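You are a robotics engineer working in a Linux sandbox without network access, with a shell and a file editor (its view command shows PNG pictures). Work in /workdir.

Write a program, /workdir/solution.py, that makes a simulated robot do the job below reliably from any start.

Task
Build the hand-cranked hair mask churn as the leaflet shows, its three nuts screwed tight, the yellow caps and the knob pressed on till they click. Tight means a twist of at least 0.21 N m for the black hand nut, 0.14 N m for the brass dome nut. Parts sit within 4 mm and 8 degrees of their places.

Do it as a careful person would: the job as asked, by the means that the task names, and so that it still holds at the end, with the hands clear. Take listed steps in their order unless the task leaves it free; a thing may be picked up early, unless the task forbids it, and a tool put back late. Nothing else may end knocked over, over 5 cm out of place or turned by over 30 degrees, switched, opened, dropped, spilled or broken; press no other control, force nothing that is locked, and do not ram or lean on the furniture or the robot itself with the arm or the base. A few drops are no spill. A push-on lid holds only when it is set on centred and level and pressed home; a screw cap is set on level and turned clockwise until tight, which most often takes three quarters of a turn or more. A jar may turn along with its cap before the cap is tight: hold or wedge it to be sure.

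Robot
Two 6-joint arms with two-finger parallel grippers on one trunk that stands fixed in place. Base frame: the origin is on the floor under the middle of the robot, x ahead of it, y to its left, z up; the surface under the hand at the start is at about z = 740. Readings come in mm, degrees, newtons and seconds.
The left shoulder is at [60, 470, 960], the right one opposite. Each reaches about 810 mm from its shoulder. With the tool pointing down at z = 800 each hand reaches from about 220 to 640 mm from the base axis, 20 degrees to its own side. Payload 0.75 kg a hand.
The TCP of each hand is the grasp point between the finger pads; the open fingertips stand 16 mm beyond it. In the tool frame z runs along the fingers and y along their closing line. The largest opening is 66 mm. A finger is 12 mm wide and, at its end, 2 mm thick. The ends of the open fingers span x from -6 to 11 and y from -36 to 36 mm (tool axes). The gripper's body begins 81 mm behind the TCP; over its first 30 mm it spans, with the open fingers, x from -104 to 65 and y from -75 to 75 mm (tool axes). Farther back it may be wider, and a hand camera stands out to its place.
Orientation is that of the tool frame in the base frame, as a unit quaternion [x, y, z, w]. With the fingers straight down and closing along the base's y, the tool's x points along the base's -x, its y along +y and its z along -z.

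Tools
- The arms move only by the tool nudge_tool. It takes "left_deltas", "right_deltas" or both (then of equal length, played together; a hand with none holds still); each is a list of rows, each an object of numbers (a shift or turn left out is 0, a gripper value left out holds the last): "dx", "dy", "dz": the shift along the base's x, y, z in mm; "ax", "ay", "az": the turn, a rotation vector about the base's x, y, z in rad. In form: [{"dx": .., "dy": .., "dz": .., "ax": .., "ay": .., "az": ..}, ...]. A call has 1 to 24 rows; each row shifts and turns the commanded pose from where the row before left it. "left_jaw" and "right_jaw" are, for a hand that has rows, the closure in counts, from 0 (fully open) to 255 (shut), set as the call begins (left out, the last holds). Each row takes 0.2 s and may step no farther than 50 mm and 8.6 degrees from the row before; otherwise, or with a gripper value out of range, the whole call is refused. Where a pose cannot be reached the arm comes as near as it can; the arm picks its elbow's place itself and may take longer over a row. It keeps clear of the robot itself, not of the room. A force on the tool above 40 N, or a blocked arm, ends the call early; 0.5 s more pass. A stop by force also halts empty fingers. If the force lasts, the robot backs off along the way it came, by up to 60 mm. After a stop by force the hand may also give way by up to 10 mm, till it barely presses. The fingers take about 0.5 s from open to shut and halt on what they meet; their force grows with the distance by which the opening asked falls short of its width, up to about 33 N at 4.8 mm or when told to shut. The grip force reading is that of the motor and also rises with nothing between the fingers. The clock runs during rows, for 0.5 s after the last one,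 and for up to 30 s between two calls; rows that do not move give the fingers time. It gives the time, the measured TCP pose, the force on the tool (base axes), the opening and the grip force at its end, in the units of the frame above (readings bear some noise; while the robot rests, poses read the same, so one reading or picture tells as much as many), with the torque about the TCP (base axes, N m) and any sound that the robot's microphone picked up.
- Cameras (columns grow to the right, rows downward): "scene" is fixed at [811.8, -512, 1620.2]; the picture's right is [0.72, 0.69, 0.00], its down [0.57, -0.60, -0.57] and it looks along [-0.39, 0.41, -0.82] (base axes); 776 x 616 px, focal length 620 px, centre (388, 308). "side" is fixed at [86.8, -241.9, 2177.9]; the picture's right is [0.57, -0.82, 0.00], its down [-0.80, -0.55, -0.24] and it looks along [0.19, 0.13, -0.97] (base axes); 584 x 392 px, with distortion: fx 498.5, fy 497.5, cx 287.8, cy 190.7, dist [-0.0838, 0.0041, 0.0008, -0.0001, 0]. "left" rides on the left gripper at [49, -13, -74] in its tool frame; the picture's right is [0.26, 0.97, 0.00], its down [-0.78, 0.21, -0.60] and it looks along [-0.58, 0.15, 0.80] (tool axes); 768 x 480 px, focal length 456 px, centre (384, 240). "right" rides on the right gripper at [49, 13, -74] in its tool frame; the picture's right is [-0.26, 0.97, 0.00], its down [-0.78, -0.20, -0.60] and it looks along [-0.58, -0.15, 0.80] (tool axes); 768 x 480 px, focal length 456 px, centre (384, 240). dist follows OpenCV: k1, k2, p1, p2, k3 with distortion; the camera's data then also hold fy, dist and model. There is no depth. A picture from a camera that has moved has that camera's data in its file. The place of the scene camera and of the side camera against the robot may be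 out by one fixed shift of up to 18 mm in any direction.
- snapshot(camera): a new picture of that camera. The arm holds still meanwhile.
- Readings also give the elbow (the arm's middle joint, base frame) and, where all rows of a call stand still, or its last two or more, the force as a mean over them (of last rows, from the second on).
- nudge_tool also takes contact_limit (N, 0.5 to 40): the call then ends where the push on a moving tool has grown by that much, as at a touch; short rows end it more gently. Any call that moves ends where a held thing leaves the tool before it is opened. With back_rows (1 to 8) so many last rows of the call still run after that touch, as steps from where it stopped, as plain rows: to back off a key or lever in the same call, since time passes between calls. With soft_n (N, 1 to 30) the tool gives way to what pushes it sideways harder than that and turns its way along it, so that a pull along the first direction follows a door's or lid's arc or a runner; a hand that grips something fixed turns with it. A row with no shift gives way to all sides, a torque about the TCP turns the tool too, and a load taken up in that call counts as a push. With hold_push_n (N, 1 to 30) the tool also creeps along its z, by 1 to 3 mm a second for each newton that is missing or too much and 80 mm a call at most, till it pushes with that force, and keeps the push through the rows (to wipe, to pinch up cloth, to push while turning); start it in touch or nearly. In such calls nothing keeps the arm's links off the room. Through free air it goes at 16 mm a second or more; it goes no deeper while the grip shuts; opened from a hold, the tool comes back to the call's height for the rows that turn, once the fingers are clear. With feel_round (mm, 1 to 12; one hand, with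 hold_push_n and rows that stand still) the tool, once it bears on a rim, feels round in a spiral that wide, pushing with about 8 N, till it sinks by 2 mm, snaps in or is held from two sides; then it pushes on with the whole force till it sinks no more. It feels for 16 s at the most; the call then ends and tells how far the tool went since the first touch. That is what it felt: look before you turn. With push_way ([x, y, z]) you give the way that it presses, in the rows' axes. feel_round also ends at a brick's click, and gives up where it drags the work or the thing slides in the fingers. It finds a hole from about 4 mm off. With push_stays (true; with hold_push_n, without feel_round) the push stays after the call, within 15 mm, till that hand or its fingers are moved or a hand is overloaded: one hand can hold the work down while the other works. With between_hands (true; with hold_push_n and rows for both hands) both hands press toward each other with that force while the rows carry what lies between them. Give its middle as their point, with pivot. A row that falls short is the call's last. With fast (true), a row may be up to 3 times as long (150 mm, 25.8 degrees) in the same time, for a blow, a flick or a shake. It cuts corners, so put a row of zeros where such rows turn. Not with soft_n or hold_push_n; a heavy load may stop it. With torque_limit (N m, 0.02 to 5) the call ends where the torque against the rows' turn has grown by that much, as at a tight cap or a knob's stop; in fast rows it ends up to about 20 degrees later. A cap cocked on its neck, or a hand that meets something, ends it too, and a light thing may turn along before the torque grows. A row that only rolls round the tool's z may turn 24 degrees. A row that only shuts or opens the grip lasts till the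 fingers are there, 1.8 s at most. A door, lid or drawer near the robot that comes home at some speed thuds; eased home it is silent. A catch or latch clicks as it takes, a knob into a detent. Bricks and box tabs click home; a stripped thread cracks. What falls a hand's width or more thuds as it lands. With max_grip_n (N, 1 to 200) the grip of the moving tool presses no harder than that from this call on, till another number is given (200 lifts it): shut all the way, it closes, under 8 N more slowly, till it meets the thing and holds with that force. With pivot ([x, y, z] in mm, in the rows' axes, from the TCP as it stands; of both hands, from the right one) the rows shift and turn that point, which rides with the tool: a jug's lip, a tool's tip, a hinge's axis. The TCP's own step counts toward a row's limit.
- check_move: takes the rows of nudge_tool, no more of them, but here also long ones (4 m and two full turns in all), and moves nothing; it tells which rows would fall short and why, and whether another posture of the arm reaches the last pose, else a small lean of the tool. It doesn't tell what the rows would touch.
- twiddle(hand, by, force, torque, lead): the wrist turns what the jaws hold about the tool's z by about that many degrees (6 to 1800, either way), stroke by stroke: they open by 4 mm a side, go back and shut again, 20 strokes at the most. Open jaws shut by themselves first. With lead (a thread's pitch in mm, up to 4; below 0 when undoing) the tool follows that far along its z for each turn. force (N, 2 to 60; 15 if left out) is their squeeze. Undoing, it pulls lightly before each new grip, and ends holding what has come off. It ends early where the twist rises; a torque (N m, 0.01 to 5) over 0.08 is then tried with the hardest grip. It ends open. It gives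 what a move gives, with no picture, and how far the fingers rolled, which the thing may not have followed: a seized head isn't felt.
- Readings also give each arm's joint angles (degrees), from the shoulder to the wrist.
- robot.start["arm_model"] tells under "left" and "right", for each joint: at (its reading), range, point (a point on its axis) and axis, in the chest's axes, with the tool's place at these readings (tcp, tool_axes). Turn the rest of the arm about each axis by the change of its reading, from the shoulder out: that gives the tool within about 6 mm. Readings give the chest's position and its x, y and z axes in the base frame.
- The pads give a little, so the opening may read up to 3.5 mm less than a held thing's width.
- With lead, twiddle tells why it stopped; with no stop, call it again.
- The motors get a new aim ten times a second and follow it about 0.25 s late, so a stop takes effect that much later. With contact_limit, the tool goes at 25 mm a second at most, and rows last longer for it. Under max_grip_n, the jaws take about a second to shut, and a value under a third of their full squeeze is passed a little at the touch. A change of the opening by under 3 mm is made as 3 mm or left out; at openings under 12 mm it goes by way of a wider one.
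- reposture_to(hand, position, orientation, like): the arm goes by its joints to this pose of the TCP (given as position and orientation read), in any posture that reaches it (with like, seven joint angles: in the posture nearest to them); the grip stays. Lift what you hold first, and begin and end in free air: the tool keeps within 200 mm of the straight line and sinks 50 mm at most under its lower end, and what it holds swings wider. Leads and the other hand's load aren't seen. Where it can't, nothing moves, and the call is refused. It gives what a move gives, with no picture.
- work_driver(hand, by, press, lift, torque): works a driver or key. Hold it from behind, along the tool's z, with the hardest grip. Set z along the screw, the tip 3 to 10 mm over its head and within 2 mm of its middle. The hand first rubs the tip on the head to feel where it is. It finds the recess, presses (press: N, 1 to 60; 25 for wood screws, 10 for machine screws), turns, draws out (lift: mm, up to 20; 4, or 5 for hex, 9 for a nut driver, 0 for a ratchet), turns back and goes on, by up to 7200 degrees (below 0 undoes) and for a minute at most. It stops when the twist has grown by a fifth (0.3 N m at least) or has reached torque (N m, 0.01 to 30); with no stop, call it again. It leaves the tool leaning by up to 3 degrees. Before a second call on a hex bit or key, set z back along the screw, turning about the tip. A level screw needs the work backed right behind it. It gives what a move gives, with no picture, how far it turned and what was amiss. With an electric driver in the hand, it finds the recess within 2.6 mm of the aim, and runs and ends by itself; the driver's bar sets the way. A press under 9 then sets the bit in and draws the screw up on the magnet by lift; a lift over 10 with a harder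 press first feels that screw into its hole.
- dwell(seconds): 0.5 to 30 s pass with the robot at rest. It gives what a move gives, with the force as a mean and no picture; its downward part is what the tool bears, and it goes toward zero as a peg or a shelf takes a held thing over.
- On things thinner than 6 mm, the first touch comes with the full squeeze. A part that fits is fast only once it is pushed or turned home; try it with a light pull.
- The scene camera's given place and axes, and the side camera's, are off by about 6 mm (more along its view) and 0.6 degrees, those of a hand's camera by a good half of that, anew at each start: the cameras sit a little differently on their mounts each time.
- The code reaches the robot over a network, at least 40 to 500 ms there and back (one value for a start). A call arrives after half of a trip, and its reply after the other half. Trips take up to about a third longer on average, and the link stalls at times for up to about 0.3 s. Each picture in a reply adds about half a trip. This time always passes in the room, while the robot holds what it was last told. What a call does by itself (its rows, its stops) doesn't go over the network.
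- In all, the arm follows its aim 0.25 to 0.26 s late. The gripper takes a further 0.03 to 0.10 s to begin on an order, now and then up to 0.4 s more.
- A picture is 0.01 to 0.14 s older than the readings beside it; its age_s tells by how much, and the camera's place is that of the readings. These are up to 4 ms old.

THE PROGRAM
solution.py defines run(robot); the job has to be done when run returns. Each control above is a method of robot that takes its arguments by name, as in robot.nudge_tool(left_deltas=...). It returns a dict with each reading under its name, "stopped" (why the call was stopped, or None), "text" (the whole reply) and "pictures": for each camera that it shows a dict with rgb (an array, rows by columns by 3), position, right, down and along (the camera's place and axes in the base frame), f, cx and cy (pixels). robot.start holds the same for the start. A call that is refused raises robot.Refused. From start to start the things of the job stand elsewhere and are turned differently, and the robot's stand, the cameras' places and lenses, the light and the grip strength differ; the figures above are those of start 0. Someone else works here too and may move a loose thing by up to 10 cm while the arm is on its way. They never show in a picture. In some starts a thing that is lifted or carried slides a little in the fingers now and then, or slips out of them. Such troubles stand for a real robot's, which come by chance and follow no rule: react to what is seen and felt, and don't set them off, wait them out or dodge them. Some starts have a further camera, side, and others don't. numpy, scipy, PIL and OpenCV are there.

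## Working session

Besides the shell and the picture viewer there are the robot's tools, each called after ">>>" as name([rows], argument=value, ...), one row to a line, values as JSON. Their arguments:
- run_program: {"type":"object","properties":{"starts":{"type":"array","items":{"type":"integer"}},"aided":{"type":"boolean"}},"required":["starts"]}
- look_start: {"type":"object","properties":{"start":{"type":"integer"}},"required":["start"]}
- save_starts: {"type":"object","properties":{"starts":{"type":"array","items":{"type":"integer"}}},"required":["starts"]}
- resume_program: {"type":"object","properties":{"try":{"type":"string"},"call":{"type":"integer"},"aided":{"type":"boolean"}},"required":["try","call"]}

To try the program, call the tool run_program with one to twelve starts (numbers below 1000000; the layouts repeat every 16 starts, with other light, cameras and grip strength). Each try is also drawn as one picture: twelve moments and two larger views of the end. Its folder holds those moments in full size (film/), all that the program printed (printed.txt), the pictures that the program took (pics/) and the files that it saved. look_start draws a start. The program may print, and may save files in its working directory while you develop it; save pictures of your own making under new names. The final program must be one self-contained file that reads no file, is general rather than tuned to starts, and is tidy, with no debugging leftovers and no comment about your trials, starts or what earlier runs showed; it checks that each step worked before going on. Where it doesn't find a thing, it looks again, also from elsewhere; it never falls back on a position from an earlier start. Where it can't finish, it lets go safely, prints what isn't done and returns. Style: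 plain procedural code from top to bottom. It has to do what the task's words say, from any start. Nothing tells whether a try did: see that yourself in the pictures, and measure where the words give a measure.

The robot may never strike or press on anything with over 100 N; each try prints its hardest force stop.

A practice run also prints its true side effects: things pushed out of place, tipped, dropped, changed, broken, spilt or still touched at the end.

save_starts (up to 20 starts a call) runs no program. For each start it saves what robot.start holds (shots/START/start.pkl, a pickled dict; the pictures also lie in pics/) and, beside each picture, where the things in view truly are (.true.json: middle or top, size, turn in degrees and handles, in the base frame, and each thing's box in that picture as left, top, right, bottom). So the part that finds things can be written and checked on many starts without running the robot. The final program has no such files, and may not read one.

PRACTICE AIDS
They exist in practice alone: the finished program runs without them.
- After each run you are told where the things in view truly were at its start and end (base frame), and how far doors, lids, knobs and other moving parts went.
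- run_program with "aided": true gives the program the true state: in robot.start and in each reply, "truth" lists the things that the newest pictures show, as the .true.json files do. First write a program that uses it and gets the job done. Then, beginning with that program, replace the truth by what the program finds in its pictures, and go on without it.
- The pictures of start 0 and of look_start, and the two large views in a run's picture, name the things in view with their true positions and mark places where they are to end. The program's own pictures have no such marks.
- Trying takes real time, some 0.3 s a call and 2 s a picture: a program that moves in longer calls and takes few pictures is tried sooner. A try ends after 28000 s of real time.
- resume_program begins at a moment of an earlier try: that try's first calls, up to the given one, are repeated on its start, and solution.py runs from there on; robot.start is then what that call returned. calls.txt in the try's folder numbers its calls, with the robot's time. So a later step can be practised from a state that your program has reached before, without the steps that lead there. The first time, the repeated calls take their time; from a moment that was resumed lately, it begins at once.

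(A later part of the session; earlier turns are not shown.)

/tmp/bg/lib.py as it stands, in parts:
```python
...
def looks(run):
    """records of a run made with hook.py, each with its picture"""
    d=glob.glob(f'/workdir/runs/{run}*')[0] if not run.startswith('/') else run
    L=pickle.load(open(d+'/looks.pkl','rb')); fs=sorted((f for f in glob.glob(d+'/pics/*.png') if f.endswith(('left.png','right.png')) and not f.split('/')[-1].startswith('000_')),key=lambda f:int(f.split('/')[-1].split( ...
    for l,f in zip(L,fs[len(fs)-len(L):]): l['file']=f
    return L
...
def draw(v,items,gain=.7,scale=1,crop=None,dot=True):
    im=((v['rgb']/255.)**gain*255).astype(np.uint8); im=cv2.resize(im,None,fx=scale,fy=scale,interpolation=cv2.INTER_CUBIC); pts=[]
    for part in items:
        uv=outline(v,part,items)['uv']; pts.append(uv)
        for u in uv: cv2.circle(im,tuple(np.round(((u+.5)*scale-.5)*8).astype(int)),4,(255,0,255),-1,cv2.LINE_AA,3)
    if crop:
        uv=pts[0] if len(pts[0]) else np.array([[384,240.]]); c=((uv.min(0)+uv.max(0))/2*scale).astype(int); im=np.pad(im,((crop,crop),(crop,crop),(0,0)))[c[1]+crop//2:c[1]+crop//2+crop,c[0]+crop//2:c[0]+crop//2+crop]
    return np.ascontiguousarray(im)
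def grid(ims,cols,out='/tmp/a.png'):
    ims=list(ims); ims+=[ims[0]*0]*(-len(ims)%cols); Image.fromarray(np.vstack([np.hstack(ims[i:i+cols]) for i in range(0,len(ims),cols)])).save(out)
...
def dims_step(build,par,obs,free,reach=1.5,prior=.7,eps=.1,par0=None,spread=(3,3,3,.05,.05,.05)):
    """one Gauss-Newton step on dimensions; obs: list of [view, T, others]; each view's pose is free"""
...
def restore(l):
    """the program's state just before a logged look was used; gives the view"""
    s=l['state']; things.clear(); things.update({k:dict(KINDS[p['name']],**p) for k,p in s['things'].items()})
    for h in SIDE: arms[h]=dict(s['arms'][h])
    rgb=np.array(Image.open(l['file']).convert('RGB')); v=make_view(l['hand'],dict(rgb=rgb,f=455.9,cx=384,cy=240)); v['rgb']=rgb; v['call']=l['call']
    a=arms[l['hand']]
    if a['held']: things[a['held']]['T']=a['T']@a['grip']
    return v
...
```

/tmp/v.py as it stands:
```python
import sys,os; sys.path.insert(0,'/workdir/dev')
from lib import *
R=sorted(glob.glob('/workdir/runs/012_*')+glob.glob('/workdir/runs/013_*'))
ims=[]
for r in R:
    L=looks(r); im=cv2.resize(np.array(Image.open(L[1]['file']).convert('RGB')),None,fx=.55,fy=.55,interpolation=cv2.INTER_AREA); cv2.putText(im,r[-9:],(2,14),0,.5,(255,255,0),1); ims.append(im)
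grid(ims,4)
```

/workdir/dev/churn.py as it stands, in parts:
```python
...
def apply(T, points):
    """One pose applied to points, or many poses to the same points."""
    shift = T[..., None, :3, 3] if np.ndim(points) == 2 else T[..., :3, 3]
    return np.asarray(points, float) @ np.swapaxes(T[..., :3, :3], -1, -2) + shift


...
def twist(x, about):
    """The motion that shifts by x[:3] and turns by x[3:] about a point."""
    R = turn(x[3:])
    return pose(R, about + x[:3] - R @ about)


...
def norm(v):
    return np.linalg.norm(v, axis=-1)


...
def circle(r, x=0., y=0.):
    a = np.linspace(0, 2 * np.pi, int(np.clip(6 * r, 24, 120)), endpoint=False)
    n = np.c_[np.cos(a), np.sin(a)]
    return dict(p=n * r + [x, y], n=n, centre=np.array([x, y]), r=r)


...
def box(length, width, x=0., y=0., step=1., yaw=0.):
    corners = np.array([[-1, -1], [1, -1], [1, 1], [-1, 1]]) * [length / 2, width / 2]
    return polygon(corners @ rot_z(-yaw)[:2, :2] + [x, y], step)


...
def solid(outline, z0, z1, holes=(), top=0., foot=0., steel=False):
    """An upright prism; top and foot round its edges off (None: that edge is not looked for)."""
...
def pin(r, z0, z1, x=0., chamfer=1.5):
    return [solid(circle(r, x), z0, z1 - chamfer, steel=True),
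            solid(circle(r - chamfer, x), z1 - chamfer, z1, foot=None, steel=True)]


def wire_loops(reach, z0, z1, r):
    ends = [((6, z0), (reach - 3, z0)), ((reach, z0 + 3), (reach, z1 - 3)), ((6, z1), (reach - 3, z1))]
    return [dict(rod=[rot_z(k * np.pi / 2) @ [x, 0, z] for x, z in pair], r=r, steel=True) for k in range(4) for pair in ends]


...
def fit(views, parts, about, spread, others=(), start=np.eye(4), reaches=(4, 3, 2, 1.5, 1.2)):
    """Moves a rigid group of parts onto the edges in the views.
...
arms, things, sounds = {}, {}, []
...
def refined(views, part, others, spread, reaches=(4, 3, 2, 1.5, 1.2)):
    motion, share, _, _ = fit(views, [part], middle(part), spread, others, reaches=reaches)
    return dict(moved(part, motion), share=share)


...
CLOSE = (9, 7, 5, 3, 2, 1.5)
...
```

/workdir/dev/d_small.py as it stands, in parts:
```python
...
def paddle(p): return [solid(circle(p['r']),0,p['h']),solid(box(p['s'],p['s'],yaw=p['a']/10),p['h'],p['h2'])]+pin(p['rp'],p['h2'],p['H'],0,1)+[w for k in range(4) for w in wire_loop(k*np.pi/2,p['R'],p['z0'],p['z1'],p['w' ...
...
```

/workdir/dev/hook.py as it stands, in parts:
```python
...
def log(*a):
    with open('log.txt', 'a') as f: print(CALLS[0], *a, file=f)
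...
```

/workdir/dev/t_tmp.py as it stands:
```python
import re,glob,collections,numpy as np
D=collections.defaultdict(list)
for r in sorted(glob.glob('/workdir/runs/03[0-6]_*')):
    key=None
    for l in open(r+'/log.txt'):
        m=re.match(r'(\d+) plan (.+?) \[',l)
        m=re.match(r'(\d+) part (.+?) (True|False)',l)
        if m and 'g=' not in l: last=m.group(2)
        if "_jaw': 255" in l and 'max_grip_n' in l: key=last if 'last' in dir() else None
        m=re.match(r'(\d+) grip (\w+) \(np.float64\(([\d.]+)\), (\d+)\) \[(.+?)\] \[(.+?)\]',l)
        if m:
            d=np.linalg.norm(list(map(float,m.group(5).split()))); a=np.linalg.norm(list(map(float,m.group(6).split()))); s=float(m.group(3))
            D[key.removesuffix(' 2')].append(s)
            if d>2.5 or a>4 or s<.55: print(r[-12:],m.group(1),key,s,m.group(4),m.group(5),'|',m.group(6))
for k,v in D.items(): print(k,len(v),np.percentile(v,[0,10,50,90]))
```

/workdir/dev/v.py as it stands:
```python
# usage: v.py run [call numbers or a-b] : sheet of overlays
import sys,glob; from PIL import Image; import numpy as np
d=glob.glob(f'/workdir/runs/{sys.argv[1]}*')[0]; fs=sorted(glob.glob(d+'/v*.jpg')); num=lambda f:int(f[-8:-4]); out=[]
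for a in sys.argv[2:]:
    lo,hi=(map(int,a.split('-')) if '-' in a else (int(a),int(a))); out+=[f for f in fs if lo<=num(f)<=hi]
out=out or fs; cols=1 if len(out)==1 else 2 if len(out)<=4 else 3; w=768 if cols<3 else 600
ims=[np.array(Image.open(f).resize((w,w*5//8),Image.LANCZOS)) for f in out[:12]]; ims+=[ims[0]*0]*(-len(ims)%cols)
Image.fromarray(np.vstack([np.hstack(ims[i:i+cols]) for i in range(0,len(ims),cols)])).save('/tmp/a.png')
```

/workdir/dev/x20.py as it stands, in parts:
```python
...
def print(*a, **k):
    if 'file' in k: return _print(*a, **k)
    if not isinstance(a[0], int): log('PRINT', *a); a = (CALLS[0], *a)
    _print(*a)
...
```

```bash
cd /workdir/dev; export OMP_NUM_THREADS=1; sed -i "s#glob.glob('/workdir/runs/03\[0-6\]_\*')#[f[:-8] for f in glob.glob('/workdir/runs/03[0-6]_*/log.txt')]#" t_tmp.py; python3 t_tmp.py
```

```text
/033_start12 80 pot 0.46 110 -2.2  1.5 -0.9 | -1.  -1.1  1.8
/033_start12 966 crank 0.73 229 -3.3 -0.3  3.3 |  1.2 -4.6 -0.3
s/033_start5 139 paddle 2 0.49 356  0.8 -0.2 -0.4 | 0.5 0.4 0.3
s/033_start5 173 paddle 0.53 425 -0.   0.2 -0.2 |  0.  -0.2  0.7
s/033_start5 1194 knob 0.84 72  6.6 -0.  -3.7 |  0.3 20.9 -1.1
s/033_start5 1283 knob 0.84 67  1.7 -0.1 -2.  |  0.2  1.3 -0.4
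s/034_start0 252 paddle 0.45 300  0.5 -1.1 -0.5 |  0.4  0.9 -1.1
s/034_start0 256 paddle 0.47 297  1.4  0.  -1.6 | 0.9 1.1 0.8
s/034_start0 258 paddle 0.54 297 -0.   0.7  0.  | 0.8 0.1 1.3
s/034_start3 87 pot 0.21 66 0. 0. 0. | 0. 0. 0.
s/034_start3 91 pot 0.23 67 0. 0. 0. | 0. 0. 0.
s/034_start3 95 pot 0.67 25   5.6   2.9 -12.  | -1.  16.7  4.9
s/034_start3 122 pot 0.33 36 0. 0. 0. | 0. 0. 0.
s/034_start3 129 pot 0.83 26   8.6   0.9 -12.1 | -0.4 17.4  2. 
s/034_start3 167 pot 0.38 47 0. 0. 0. | 0. 0. 0.
s/034_start3 173 pot 0.78 27   9.1   0.2 -11.3 | -0.2 16.8  1.2
s/034_start3 206 pot 0.38 38 0. 0. 0. | 0. 0. 0.
s/034_start3 211 pot 0.86 23   7.3   1.3 -11.7 | -0.5 17.   2.9
s/034_start3 244 pot 0.38 57 0. 0. 0. | 0. 0. 0.
s/034_start3 251 pot 0.87 22   7.6   0.4 -11.1 | -0.2 16.5  1.7
s/034_start3 265 pot 0.8 18   5.9  -0.2 -13.1 |  0.  17.5 -0.2
s/034_start3 294 pot 0.4 48 10.3  1.6 -8.7 | -0.5 17.   2.4
s/035_start3 86 pot 0.44 73 -1.   0.1 -0.3 |  0.1 -0.3  0.2
s/035_start4 142 paddle 2 0.51 398  0.4  0.2 -0.  | 0.  0.5 0.1
/036_start17 903 cap 2 0.7 90 -1.1 -0.6 -1.7 |  0.1 10.3  0.6
/036_start17 953 big gear 0.52 343  8.1 -0.  21.8 | -0.3 -0.1 -0.7
/036_start17 958 big gear 0.48 341  0.   0.  -0.2 | -0.   0.2 -0.4
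/036_start17 984 big gear 0.54 338 -0.  -0.4 -0.5 |  0.4 -0.2  0.7
/036_start17 989 big gear 0.53 344 -0.1  0.1  0.5 |  0.  -0.   0.8
/036_start17 1012 big gear 0.49 344  0.1  0.1 -0.7 |  0.2 -0.1  0.1
/036_start17 1018 big gear 0.51 353 0.2 0.4 0.4 | -0.4 -0.   0.8
/036_start17 1020 big gear 0.51 350  0.2  0.2 -0.  | -0.2  0.4 -0.1
/036_start17 1048 big gear 0.54 341  0.2 -0.1 -0.5 | -0.1 -0.1 -0.3
/036_start17 1056 big gear 0.52 338  0.1 -0.  -0.2 | -0.3  0.6  0.4
/036_start17 1082 big gear 0.53 341  0.2 -0.1 -0.6 | 0.5 0.1 0.4
/036_start17 1087 big gear 0.52 339 -0.3 -0.   0.  | -0.2 -0.7 -0.1
/036_start19 401 bridge 0.83 318 -0.4 -0.  -1.3 | -0.2  4.8 -0. 
/036_start19 429 bridge 0.85 333 -0.7  0.  -1.4 | 0.  6.  0.2
pot 41 [0.21 0.38 0.7  0.83]
bar 20 [0.72  0.729 0.75  0.78 ]
paddle 31 [0.45 0.51 0.59 0.64]
sleeve 39 [0.9  0.9  0.92 0.94]
bridge 32 [0.68  0.751 0.83  0.85 ]
nut 42 [0.7   0.74  0.775 0.799]
collar 12 [0.8   0.811 0.855 0.918]
bush 27 [0.62 0.65 0.83 0.88]
gear 29 [0.83  0.85  0.87  0.912]
cap 46 [0.69  0.72  0.955 0.99 ]
big gear 20 [0.48  0.508 0.54  0.8  ]
crank 16 [0.62  0.73  0.785 0.84 ]
dome nut 20 [0.84  0.87  0.925 0.962]
knob 136 [0.69 0.76 0.89 0.95]
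```

```bash
cd /workdir/dev; export OMP_NUM_THREADS=1; cat > t_grip.py <<'E'
# benchmark of check_grip: logged views, perturbed start
from lib import *
import re,time
def cases():
    out=[]; seen={}
    for r in ('033_start12','033_start5','035_start4','036_start17'):
        L={l['call']:l for l in looks(r)}
        for l in open(f'/workdir/runs/{r}/log.txt'):
            m=re.match(r'(\d+) grip True \(np.float64\(([\d.]+)\)',l)
            if m and float(m.group(2))>.56 and int(m.group(1)) in L:
                k=L[int(m.group(1))]; n=k['state']['arms'][k['hand']]['held'].removesuffix(' 2')
                if seen.get((r,n),0)<1: seen[r,n]=1; out.append((r,n,k))
    return out
if __name__=='__main__':
    exec(open(sys.argv[1]).read(),C.__dict__) if len(sys.argv)>1 and sys.argv[1]!='-' else 0
    res={}; t0=time.time(); rng=np.random.default_rng(0); n_=0
    for r,n,k in cases():
        v=restore(k); arm=arms[v['hand']]; part=things[arm['held']]; pads=np.array([3.,0,10]); own=[dict(v,T=arm['mount'])]
        m,s,_,_=fit(own,[dict(part,T=arm['grip'])],pads,[1.5,.5,1.2,.01,.02,.03],reaches=CLOSE[1:]); true=m@arm['grip']
        down=-v['tool'][2,:3]*[1,0,1]; axis=true[:3,2]
        for kind_ in ('none','nudge','nudge','slide','swing'):
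            x=np.zeros(6)
            if kind_=='nudge': x=np.r_[rng.normal(0,2),rng.normal(0,.4),rng.normal(0,2),rng.normal(0,.08)*axis+[0,rng.normal(0,.04),0]]
            if kind_=='slide': x[:3]=-down*rng.uniform(2,min(12,part['height']*.6))
            if kind_=='swing': x=np.r_[rng.normal(0,1),0,rng.normal(0,1),0,rng.normal(0,.15),0]
            arm['grip']=twist(x,pads)@true; ok=C.check_grip(v); n_+=1
            e=norm(apply(arm['grip'],[[0,0,0],[0,0,part['height']]])-apply(true,[[0,0,0],[0,0,part['height']]])).max()
            if n=='pot': e/=2
            res.setdefault(n,{}).setdefault(kind_,[]).append('.' if ok and e<1.2 else 'u' if not ok else 'x' if e<3 else 'X')
    for n,d in res.items(): print(n.ljust(9),{k:''.join(v) for k,v in d.items()})
    a=''.join(''.join(v) for d in res.values() for v in d.values()); print({c:a.count(c) for c in '.uxX'},(time.time()-t0)/n_)
E
cat > /tmp/g1.py <<'E'
def check_grip(view):
    arm = arms[view['hand']]
    part, own, pads = things[arm['held']], [dict(view, T=arm['mount'])], np.array([3., 0, 10])
    down, axis = -view['tool'][2, :3] * [1, 0, 1], arm['grip'][:3, 2]
    swings, spins = (-.3, -.15, 0, .15, .3), (-.3, -.15, 0, .15, .3) if part['period'] else (0,)
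    tries = ((0, .75, CLOSE[1:], [(0, 0, 0)]), (.08, .65, (18, 13, *CLOSE), [(slide, 0, 0) for slide in np.arange(-3, min(25, part['height']), 3)]),
             (.12, .42, (18, 13, *CLOSE), [(slide, swing, spin) for slide in (-3, 0, 4, 8) for swing in swings for spin in spins]))
    best = -1, arm['grip']
    for doubt, enough, reaches, slips in tries:
        for slide, swing, spin in slips:
            grip = twist(np.r_[slide * down, spin * axis + [0, swing, 0]], pads) @ arm['grip']
            motion, share, _, _ = fit(own, [dict(part, T=grip)], pads, [1.5 + 15 * doubt, .5, 1.2 + 10 * doubt, .01, .02 + .3 * doubt, .03 + .3 * doubt], reaches=reaches)
            best = max(best, (share - doubt - .004 * abs(slide), motion @ grip), key=lambda guess: guess[0])
        if best[0] > enough:
            break
    motion, share, _, _ = fit(own, [dict(part, T=best[1])], pads, [1, .5, 1, .01, .015, .02], reaches=CLOSE[2:])
    if share > .4:
        arm['grip'] = motion @ best[1]
    part['T'] = view['tool'] @ arm['grip']
    return share > .4
E
(python3 t_grip.py - > /tmp/o0.txt & python3 t_grip.py /tmp/g1.py > /tmp/o1.txt; wait); cat /tmp/o0.txt /tmp/o1.txt
```

```text
pot       {'none': '....', 'nudge': '.u...xuu', 'slide': '....', 'swing': '.uXx'}
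bar       {'none': '....', 'nudge': 'x.x..Xx.', 'slide': '....', 'swing': '.x..'}
paddle    {'none': '....', 'nudge': 'xx.XXXxx', 'slide': '.xxx', 'swing': 'XxXX'}
sleeve    {'none': '....', 'nudge': 'xXX..x..', 'slide': '....', 'swing': '....'}
bridge    {'none': '....', 'nudge': '.....x.X', 'slide': '....', 'swing': '....'}
nut       {'none': '....', 'nudge': '........', 'slide': '....', 'swing': '....'}
collar    {'none': '....', 'nudge': '.....X..', 'slide': '....', 'swing': '....'}
bush      {'none': '....', 'nudge': '........', 'slide': '....', 'swing': '....'}
gear      {'none': '....', 'nudge': '........', 'slide': '....', 'swing': '....'}
cap       {'none': '....', 'nudge': '......x.', 'slide': '....', 'swing': 'X...'}
big gear  {'none': '...', 'nudge': '......', 'slide': '...', 'swing': '...'}
crank     {'none': '....', 'nudge': '.xu.....', 'slide': '....', 'swing': '....'}
dome nut  {'none': '....', 'nudge': 'x....xX.', 'slide': '....', 'swing': 'Xx.X'}
knob      {'none': '...', 'nudge': '......', 'slide': '...', 'swing': '.xx'}
{'.': 225, 'u': 5, 'x': 24, 'X': 16} 0.30197266031194614
pot       {'none': '....', 'nudge': '......u.', 'slide': 'X.X.', 'swing': '....'}
bar       {'none': '....', 'nudge': '........', 'slide': '....', 'swing': '....'}
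paddle    {'none': '....', 'nudge': 'xx.XXX.x', 'slide': '.x..', 'swing': 'XXX.'}
sleeve    {'none': '....', 'nudge': '........', 'slide': '....', 'swing': '....'}
bridge    {'none': '....', 'nudge': '........', 'slide': '....', 'swing': '....'}
nut       {'none': '....', 'nudge': '........', 'slide': '....', 'swing': '....'}
collar    {'none': '....', 'nudge': '........', 'slide': '....', 'swing': '....'}
bush      {'none': '....', 'nudge': '........', 'slide': '....', 'swing': '....'}
gear      {'none': '....', 'nudge': '........', 'slide': '....', 'swing': '....'}
cap       {'none': '....', 'nudge': '......x.', 'slide': '....', 'swing': '....'}
big gear  {'none': '...', 'nudge': '......', 'slide': '...', 'swing': '...'}
crank     {'none': '....', 'nudge': '........', 'slide': '....', 'swing': '....'}
dome nut  {'none': '....', 'nudge': '........', 'slide': '....', 'swing': 'Xx.X'}
knob      {'none': '...', 'nudge': '......', 'slide': '..X', 'swing': '.x.'}
{'.': 251, 'u': 1, 'x': 7, 'X': 11} 0.6466396684999819
```

```bash
cd /workdir/dev; export OMP_NUM_THREADS=1; cat > /tmp/g2.py <<'E'
def check_grip(view):
    arm = arms[view['hand']]
    part, own, pads = things[arm['held']], [dict(view, T=arm['mount'])], np.array([3., 0, 10])
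    down, axis = -view['tool'][2, :3] * [1, 0, 1], arm['grip'][:3, 2]
    slips = [(slide, 0, 0) for slide in np.arange(-3, min(25, part['height']), 3)]
    slips += [(slide, swing, spin) for slide in (-2, 3) for swing in (-.3, -.2, -.1, 0, .1, .2, .3) for spin in ((-.2, -.1, 0, .1, .2) if part['period'] else (0,))]
    motion, share, count, _ = fit(own, [dict(part, T=arm['grip'])], pads, [1.5, .5, 1.2, .01, .02, .03], reaches=CLOSE[1:])
    best = share * count / (count + 10), motion @ arm['grip']
    for slide, swing, spin in slips:
        grip = twist(np.r_[slide * down, spin * axis + [0, swing, 0]], pads) @ arm['grip']
        motion, share, count, _ = fit(own, [dict(part, T=grip)], pads, [3, .5, 2.5, .01, .05, .06], reaches=(18, 13, *CLOSE))
        best = max(best, (share * count / (count + 10) - .03 - .004 * abs(slide), motion @ grip), key=lambda guess: guess[0])
    motion, share, _, _ = fit(own, [dict(part, T=best[1])], pads, [1, .5, 1, .01, .015, .02], reaches=CLOSE[2:])
    if share > .4:
        arm['grip'] = motion @ best[1]
    part['T'] = view['tool'] @ arm['grip']
    return share > .4
E
sed 's/- .03 - .004/- .05 - .004/; s/(18, 13, \*CLOSE)/(13, *CLOSE)/' /tmp/g2.py > /tmp/g3.py
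(python3 t_grip.py /tmp/g2.py > /tmp/o0.txt & python3 t_grip.py /tmp/g3.py > /tmp/o1.txt; wait); cat /tmp/o0.txt /tmp/o1.txt
```

```text
pot       {'none': '....', 'nudge': '......X.', 'slide': '....', 'swing': '..x.'}
bar       {'none': '....', 'nudge': '........', 'slide': '....', 'swing': '....'}
paddle    {'none': '.x..', 'nudge': 'xxxXXxxx', 'slide': '.x..', 'swing': '.xXx'}
sleeve    {'none': '....', 'nudge': '........', 'slide': '....', 'swing': '....'}
bridge    {'none': '....', 'nudge': '........', 'slide': '....', 'swing': '....'}
nut       {'none': '....', 'nudge': '........', 'slide': '....', 'swing': '....'}
collar    {'none': '....', 'nudge': '........', 'slide': '....', 'swing': '....'}
bush      {'none': '....', 'nudge': '........', 'slide': '....', 'swing': '....'}
gear      {'none': '....', 'nudge': '........', 'slide': '....', 'swing': '....'}
cap       {'none': '....', 'nudge': '........', 'slide': '....', 'swing': '....'}
big gear  {'none': '...', 'nudge': '......', 'slide': '...', 'swing': '...'}
crank     {'none': '....', 'nudge': '........', 'slide': '....', 'swing': '....'}
dome nut  {'none': '....', 'nudge': 'x.......', 'slide': '....', 'swing': '.x..'}
knob      {'none': '...', 'nudge': '......', 'slide': '...', 'swing': '...'}
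{'.': 253, 'u': 0, 'x': 13, 'X': 4} 1.17485916879442
pot       {'none': '....', 'nudge': '......u.', 'slide': '....', 'swing': '..X.'}
bar       {'none': '....', 'nudge': '........', 'slide': '....', 'swing': '....'}
paddle    {'none': '....', 'nudge': 'xx.xXxxx', 'slide': '.xxx', 'swing': '.xXx'}
sleeve    {'none': '....', 'nudge': '.X......', 'slide': '....', 'swing': '....'}
bridge    {'none': '....', 'nudge': '........', 'slide': '....', 'swing': '....'}
nut       {'none': '....', 'nudge': '........', 'slide': '....', 'swing': '....'}
collar    {'none': '....', 'nudge': '........', 'slide': '....', 'swing': '....'}
bush      {'none': '....', 'nudge': '........', 'slide': '....', 'swing': '....'}
gear      {'none': '....', 'nudge': '........', 'slide': '....', 'swing': '....'}
cap       {'none': '....', 'nudge': '........', 'slide': '....', 'swing': '....'}
big gear  {'none': '...', 'nudge': '......', 'slide': '...', 'swing': '...'}
crank     {'none': '....', 'nudge': '........', 'slide': '....', 'swing': '....'}
dome nut  {'none': '....', 'nudge': 'x.......', 'slide': '....', 'swing': '.x..'}
knob      {'none': '...', 'nudge': '......', 'slide': '...', 'swing': '...'}
{'.': 252, 'u': 1, 'x': 13, 'X': 4} 0.9759427335527208
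```

```bash
cd /workdir/dev; export OMP_NUM_THREADS=1; cat > t_tmp.py <<'E'
from t_grip import *
ims=[]
for r,n,k in cases():
    if n!='paddle': continue
    v=restore(k); arm=arms[v['hand']]; part=things[arm['held']]; pads=np.array([3.,0,10]); own=[dict(v,T=arm['mount'])]
    m,s,_,_=fit(own,[dict(part,T=arm['grip'])],pads,[1.5,.5,1.2,.01,.02,.03],reaches=CLOSE[1:]); ims.append(draw(own[0],[dict(part,T=m@arm['grip'])],scale=2)[:800,400:1200]); print(s)
grid(ims,2)
E
python3 t_tmp.py
```

```text
0.5854706792221605
0.5761265659720908
0.6007586871486037
0.5775521893560065
```

View /tmp/a.png

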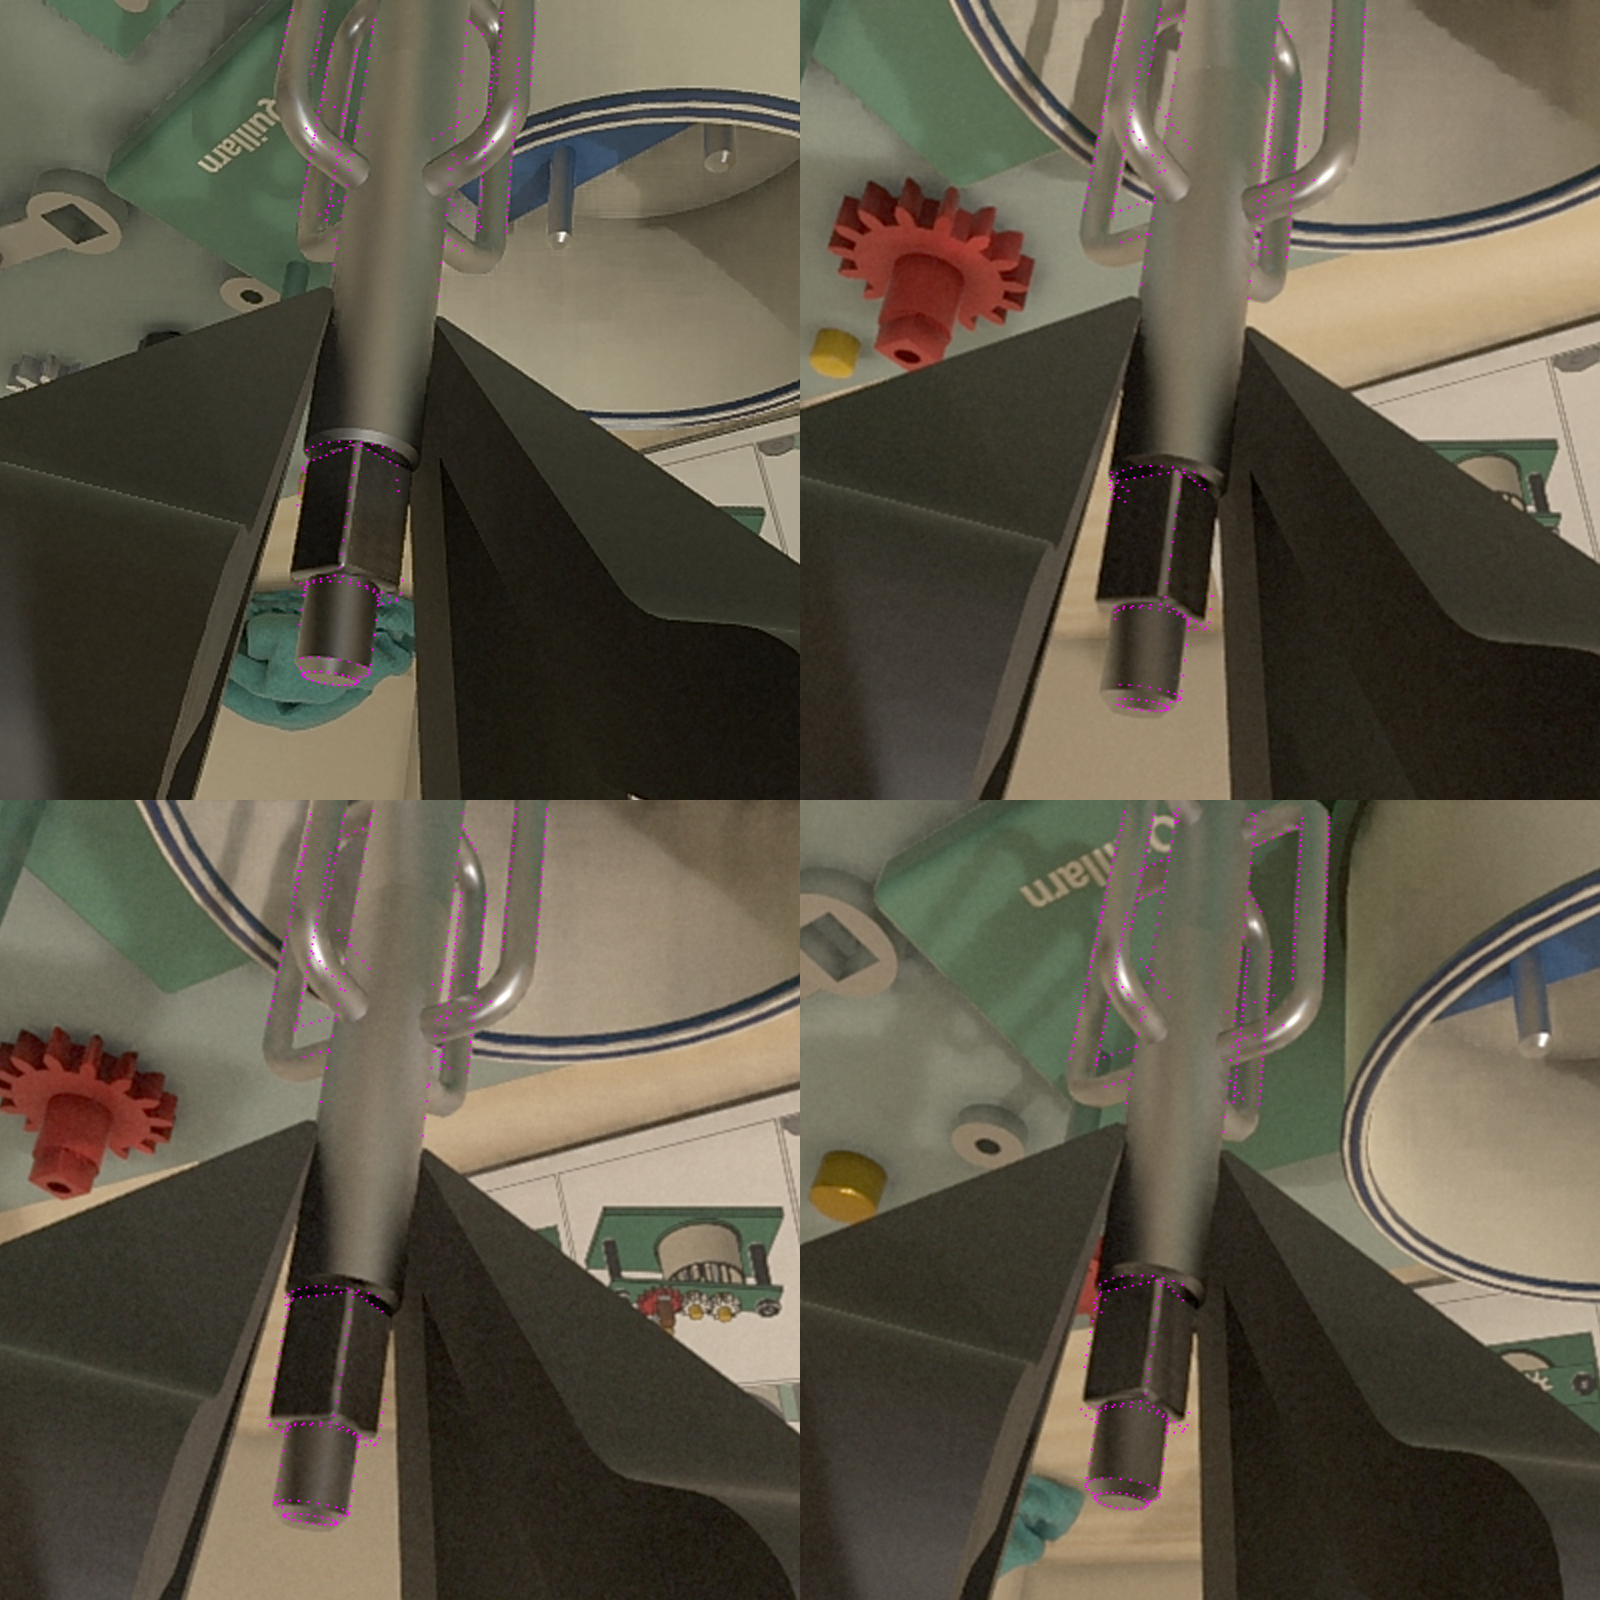

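```bash
cd /workdir/dev; export OMP_NUM_THREADS=1; cat > t_tmp.py <<'E'
from lib import *
import re
obs=[]
for r in ('033_start12','033_start5','035_start4','036_start17','036_start19','035_start3'):
    L={l['call']:l for l in looks(r)}; seen=set()
    for l in open(f'/workdir/runs/{r}/log.txt'):
        if 'DONE 3' in l: break
        m=re.match(r'(\d+) grip True',l)
        if m and int(m.group(1)) in L:
            k=L[int(m.group(1))]; n=k['state']['arms'][k['hand']]['held']
            if n.startswith('paddle') and n not in seen:
                seen.add(n); v=restore(k); arm=arms[v['hand']]; obs.append([dict(v,T=arm['mount']),arm['grip']])
        m=re.match(r'(\d+) part (paddle.*?) True',l)
        if m and int(m.group(1)) in L:
            v=restore(L[int(m.group(1))]); T=refined([v],things[m.group(2)],[],[3,3,.7,.01,.01,.05],CLOSE)['T']; obs.append([v,T])
print(len(obs))
def build(p): return [solid(circle(p['r']), 0, p['sh']), solid(box(p['sq'], p['sq']), 82, p['st']), *pin(p['pr'], 95, p['top'], chamfer=1), *wire_loops(p['reach'], p['z0'], p['z1'], p['wr'])]
par=dict(r=5.9,sh=82,sq=7.8,st=95,pr=3.5,top=103,reach=16.5,z0=6,z1=44.6,wr=1.8)
for st in ({},dict(z1=46,sh=81.3,st=94.3),dict(z1=47,sh=81.3,st=94.3)):
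  p={**par,**st}; o=[list(x) for x in obs]
  for reach in (7,5,4,3,3,2,2,1.5,1.5):
    q,sd=dims_step(build,p,o,[k for k in p if k!='top'],reach=reach,spread=(1,1,1,.02,.02,.02))
  print(p,q.mean(),q)
E
time python3 t_tmp.py
```

```text
48
{'r': 5.931, 'sh': 82.137, 'sq': 7.423, 'st': 94.248, 'pr': 3.468, 'top': 103, 'reach': 16.37, 'z0': 6.476, 'z1': 44.85, 'wr': 1.932} 0.6344479823732541 [0.68 0.64 0.66 0.66 0.68 0.68 0.65 0.65 0.66 0.55 0.65 0.65 0.68 0.65 0.58 0.58 0.63 0.6  0.64 0.64 0.63 0.63 0.65 0.65 0.67 0.64 0.64 0.64 0.65 0.65 0.64 0.64 0.71 0.69 0.64 0.64 0.63 0.71 0.58
 0.58 0.66 0.68 0.51 0.51 0.62 0.7  0.54 0.54]
{'r': 5.921, 'sh': 82.078, 'sq': 7.42, 'st': 94.122, 'pr': 3.462, 'top': 103, 'reach': 16.349, 'z0': 6.514, 'z1': 46.753, 'wr': 1.927} 0.637026216876842 [0.69 0.65 0.66 0.66 0.67 0.67 0.64 0.64 0.65 0.57 0.65 0.65 0.68 0.65 0.61 0.61 0.62 0.61 0.65 0.65 0.64 0.62 0.64 0.64 0.68 0.64 0.64 0.64 0.65 0.64 0.63 0.63 0.69 0.68 0.63 0.63 0.65 0.73 0.58
 0.58 0.66 0.66 0.52 0.52 0.64 0.72 0.55 0.55]
{'r': 5.924, 'sh': 82.131, 'sq': 7.438, 'st': 94.084, 'pr': 3.464, 'top': 103, 'reach': 16.348, 'z0': 6.456, 'z1': 48.318, 'wr': 1.936} 0.6608357150730043 [0.7  0.7  0.68 0.68 0.71 0.71 0.66 0.66 0.68 0.65 0.67 0.67 0.68 0.69 0.64 0.64 0.62 0.64 0.67 0.67 0.64 0.68 0.67 0.67 0.69 0.68 0.65 0.65 0.67 0.68 0.66 0.66 0.72 0.71 0.66 0.66 0.64 0.76 0.6
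 0.6  0.67 0.69 0.54 0.54 0.63 0.77 0.56 0.56]
real	2m27.917s
user	2m21.347s
sys	0m6.473s
```

```bash
cd /workdir/dev; export OMP_NUM_THREADS=1; grep -E "wrong way" ../runs/036_start17/log.txt | head -40 | tr '\n' ';'; cat t_flip.py; python3 v.py 036_start17 787 804 812 887
```

```text
47 wrong way knob -0.39 5;47 wrong way knob 0.24 5;47 wrong way knob -0.07 4;47 wrong way cap -0.07 4;47 wrong way cap -0.76 7;47 wrong way cap -0.41 5;47 wrong way cap 0.04 4;47 wrong way dome nut 0.1 4;47 wrong way dome nut 1.57 6;47 wrong way dome nut -0.76 7;732 wrong way cap -0.08 1;787 wrong way cap 0 1;804 wrong way cap 0 1;887 wrong way cap 0.23 1;894 wrong way cap -0.39 1;914 wrong way cap 0 1;1165 wrong way dome nut 0 1;1238 wrong way knob 0 1;from lib import *
def flipped(p):
    return dict(p,T=p['T']@twist(np.r_[0,0,0,np.pi,0,0],p['middle']))
def hollow(view,part,others):
    """log contrast of the middle of the underside against its rim, and weight"""
    s=part['solids'][0]; T=part['T']; eye=view['T'][:3,3]
    facing=-unit(eye-T[:3,3])@T[:3,2]
    ring=np.c_[circle(1)['p'],np.zeros(24)]
    P=apply(T,np.vstack([ring*s['holes'][0]['r']*.45,ring*(s['holes'][0]['r']+s['outline']['r'])/2]))
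    uv=project(view,P)
    if facing<.2 or not in_picture(view,uv).all() or any(hidden(o['solids'],apply(inverse(o['T']),P),apply(inverse(o['T']),eye)).any() for o in others if o['name']!='mat'): return None
    g=np.log(cv2.remap(view['image'],np.float32(uv[None]),None,cv2.INTER_LINEAR)[0].mean(1)+6)
    return round(float(np.median(g[24:])-np.median(g[:24])),2), round(float(facing),2), round(float(norm(eye-T[:3,3])))
runs=surveys()+['/workdir/runs/034_start0','/workdir/runs/034_start3','/workdir/runs/033_start12']
ims=[]
for r in [runs[int(i)] for i in sys.argv[1:]] or runs:
    if os.path.exists(r+'/found.pkl'): V=load_found(r)
    else:
        s=pickle.load(open(r+'/state_survey.pkl','rb')); reset(); things.clear(); things.update({k:dict(KINDS[p['name']],**p) for k,p in s['things'].items()})
        for h in SIDE: arms[h]=dict(s['arms'][h])
        V=[view_of(l) for l in looks(r) if l['tag']=='survey']
    for k,p in things.items():
        if p['name'] in('knob','cap','dome nut') and (lean(p['T'])>.5):
            W=best_views(V,middle(p),8); res=[]
            for q in (p,flipped(p)):
                out=[]
                for v in W:
                    z=refined([v],q,apart(k),[1.5,1.5,1,.01,.01,.01],(3,2,1.5)); h=hollow(v,z,apart(k))
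                    if h: out.append(h)
                res.append(out)
            e=[(lambda f:(round(f[1],2),f[2]))(fit(W[:4],[q],middle(q),[4,4,.4,.01,.01,.1],apart(k))) for q in (p,flipped(p))]
            print(start_of(r)%16,k,round(lean(p['T'])/DEG),'dir',round(np.degrees(np.arctan2(p['T'][1,2],p['T'][0,2]))),e,res[0],'|',res[1],flush=True)
```

View /tmp/a.png

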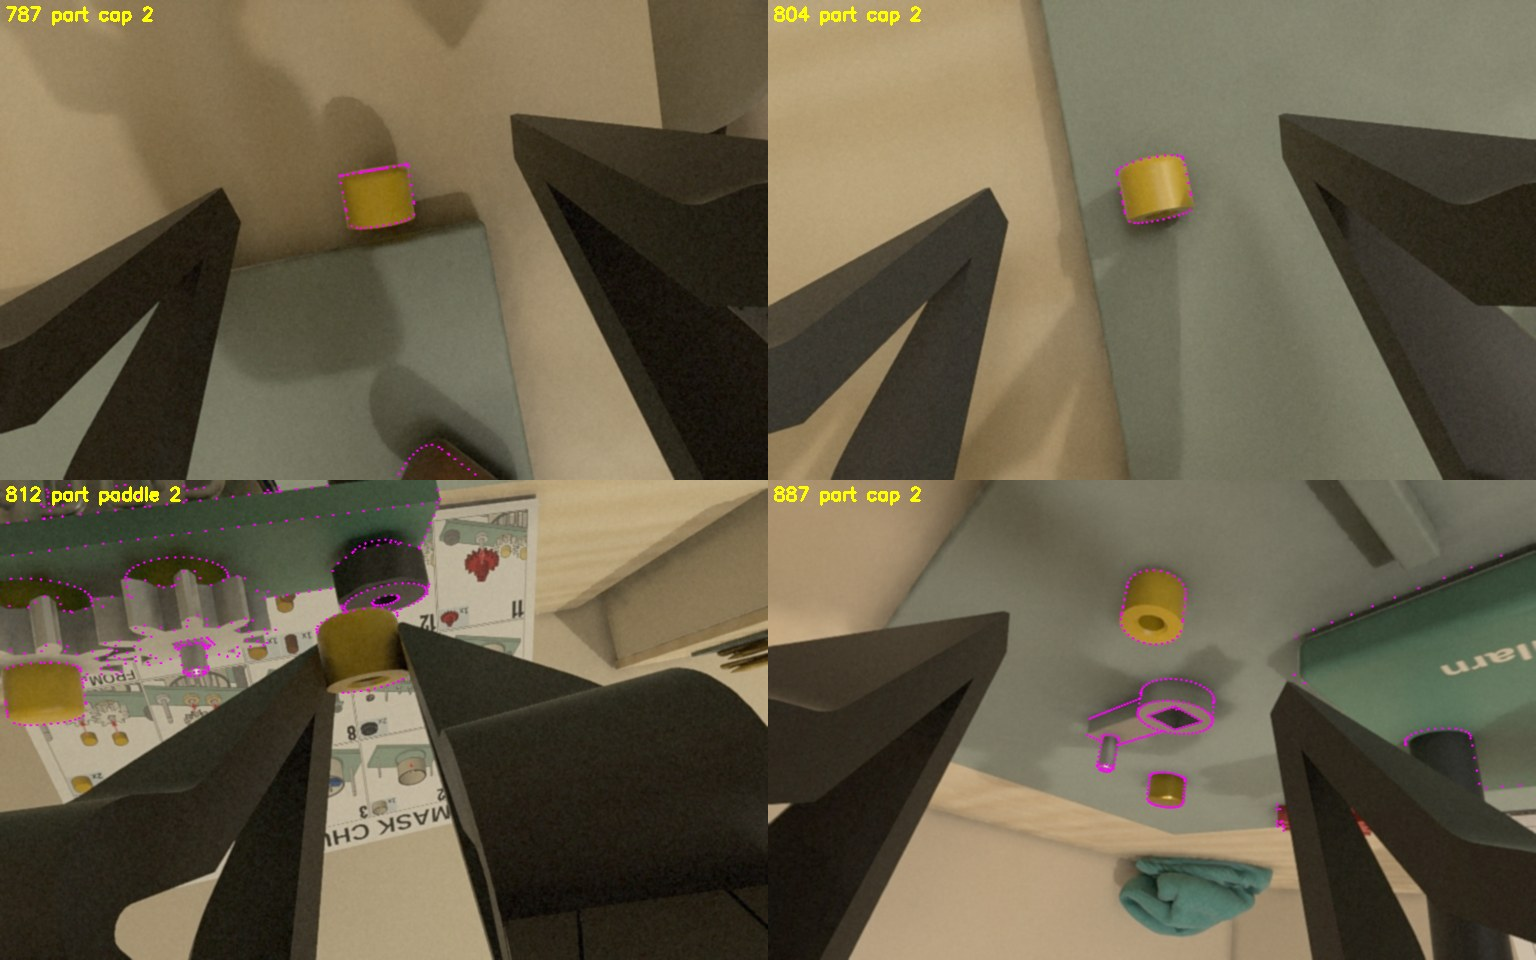

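```bash
cd /workdir; grep -l -E "left the tool|slipped" runs/*/log.txt runs/*/printed.txt; grep -H -E "left the tool" runs/*/log.txt | cut -c1-330; grep -H "Trouble" runs/03*/printed.txt | cut -c1-140
```

```text
runs/024_start1/log.txt
runs/026_start1/log.txt
runs/031_start5/log.txt
runs/034_start0/log.txt
runs/024_start1/printed.txt
runs/034_start0/printed.txt
runs/024_start1/log.txt:317   nudge_tool {'right_deltas': 11, 'torque_limit': 0.3} t=585 r p=[ 452.5 -143.7  885.4] F=[-0.6 -1.6 -0.9] w=0.0 g=23.2 stopped in row 3 (right hand): the held thing left the tool; the commanded pose is now the measured one right hand out of reach, approached as far as the arm can: row 3 (row 3: joint
runs/024_start1/log.txt:317 stroke 6 1144 [-11.6 -23.2  16. ] [-0.6 -1.6 -0.9] [0.11, -0.06, -0.03] stopped in row 3 (right hand): the held thing left the tool; the commanded pose is now the measured one t=585
runs/026_start1/log.txt:281   nudge_tool {'right_deltas': 7} t=546 r p=[ 473.  -142.9  882.2] F=[-2.5 -2.7 -1. ] w=0.0 g=25.5 stopped in row 7 (right hand): the held thing left the tool; the commanded pose is now the measured one stopped in row 7 (right hand): the held thing left the tool; the commanded pose is now the measured 
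runs/031_start5/log.txt:890   nudge_tool {'right_deltas': 18, 'torque_limit': 0.12} t=1918 r p=[437.9 -89.9 929.2] F=[-4.9 -4.6 -1.9] w=0.0 g=26.1 stopped in row 18 (right hand): the held thing left the tool; the commanded pose is now the measured one stops so far: 3, the hardest at 42 N stopped in row 18 (right hand): the held 
runs/031_start5/log.txt:890 roll 280.4 [ 0.8  0.  -0.  -0.1  0.2] M [0.08, -0.11, -0.01] tilt 0.7 stopped in row 18 (right hand): the held thing left the tool; the commanded pose is now the measured one
runs/034_start0/log.txt:132   nudge_tool {'left_deltas': 24} t=350 l p=[577.3 262.6 859.8] F=[ 0.9 -0.5  0.3] w=0.0 g=24.1 stopped in row 6 (left hand): the held thing left the tool; the commanded pose is now the measured one 
runs/033_start12/printed.txt:886 Trouble: the right hand has no clear way.
runs/033_start12/printed.txt:956 Trouble: the crank does not sit in its place.
runs/033_start12/printed.txt:1120 Trouble: the churn is not where it was.
runs/033_start5/printed.txt:837 Trouble: the crank is not where it was.
runs/033_start5/printed.txt:927 Trouble: the dome nut is not where it was.
runs/033_start5/printed.txt:1065 Trouble: the knob is not where it was.
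runs/033_start5/printed.txt:1155 Trouble: the knob does not go into its place.
runs/033_start5/printed.txt:1248 Trouble: the knob does not go into its place.
runs/033_start5/printed.txt:1335 Trouble: the knob does not go into its place.
runs/034_start0/printed.txt:132 Trouble: the bar has slipped out of the left hand.
runs/034_start0/printed.txt:465 Trouble: the nut is not where it was.
runs/034_start0/printed.txt:1241 Trouble: the knob does not go into its place.
runs/034_start0/printed.txt:1323 Trouble: the knob does not go into its place.
runs/034_start0/printed.txt:1397 Trouble: the knob does not go into its place.
runs/034_start0/printed.txt:1486 Trouble: the knob does not go into its place.
runs/034_start0/printed.txt:1570 Trouble: the knob does not go into its place.
runs/034_start0/printed.txt:1647 Trouble: the knob does not go into its place.
runs/034_start3/printed.txt:91 Trouble: it is unclear how the pot lies in the fingers.
runs/034_start3/printed.txt:140 Trouble: the left hand was stopped on its way.
runs/034_start3/printed.txt:181 Trouble: the left hand was stopped on its way.
runs/034_start3/printed.txt:218 Trouble: the left hand was stopped on its way.
runs/034_start3/printed.txt:260 Trouble: the left hand was stopped on its way.
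runs/034_start3/printed.txt:304 Trouble: the left hand has no place to look from.
runs/035_start3/printed.txt:344 Trouble: the bridge is not where it was.
runs/035_start3/printed.txt:458 Trouble: the bridge is nowhere to be seen.
runs/035_start3/printed.txt:569 Trouble: the bridge is nowhere to be seen.
runs/035_start3/printed.txt:680 Trouble: the bridge is nowhere to be seen.
runs/035_start4/printed.txt:1006 Trouble: the churn is not where it was.
runs/035_start4/printed.txt:1034 Trouble: the dome nut is not on its thread.
runs/035_start4/printed.txt:1145 Trouble: the dome nut is nowhere to be seen.
runs/035_start4/printed.txt:1252 Trouble: the dome nut is nowhere to be seen.
runs/036_start17/printed.txt:872 Trouble: the cap 2 does not go into its place.
runs/036_start17/printed.txt:887 Trouble: the cap 2 lies the other way round.
runs/036_start19/printed.txt:486 Trouble: the nut is not on its thread.
runs/036_start19/printed.txt:593 Trouble: the nut is not on its thread.
runs/036_start19/printed.txt:700 Trouble: the nut is not on its thread.
runs/036_start19/printed.txt:807 Trouble: the nut is not on its thread.
```

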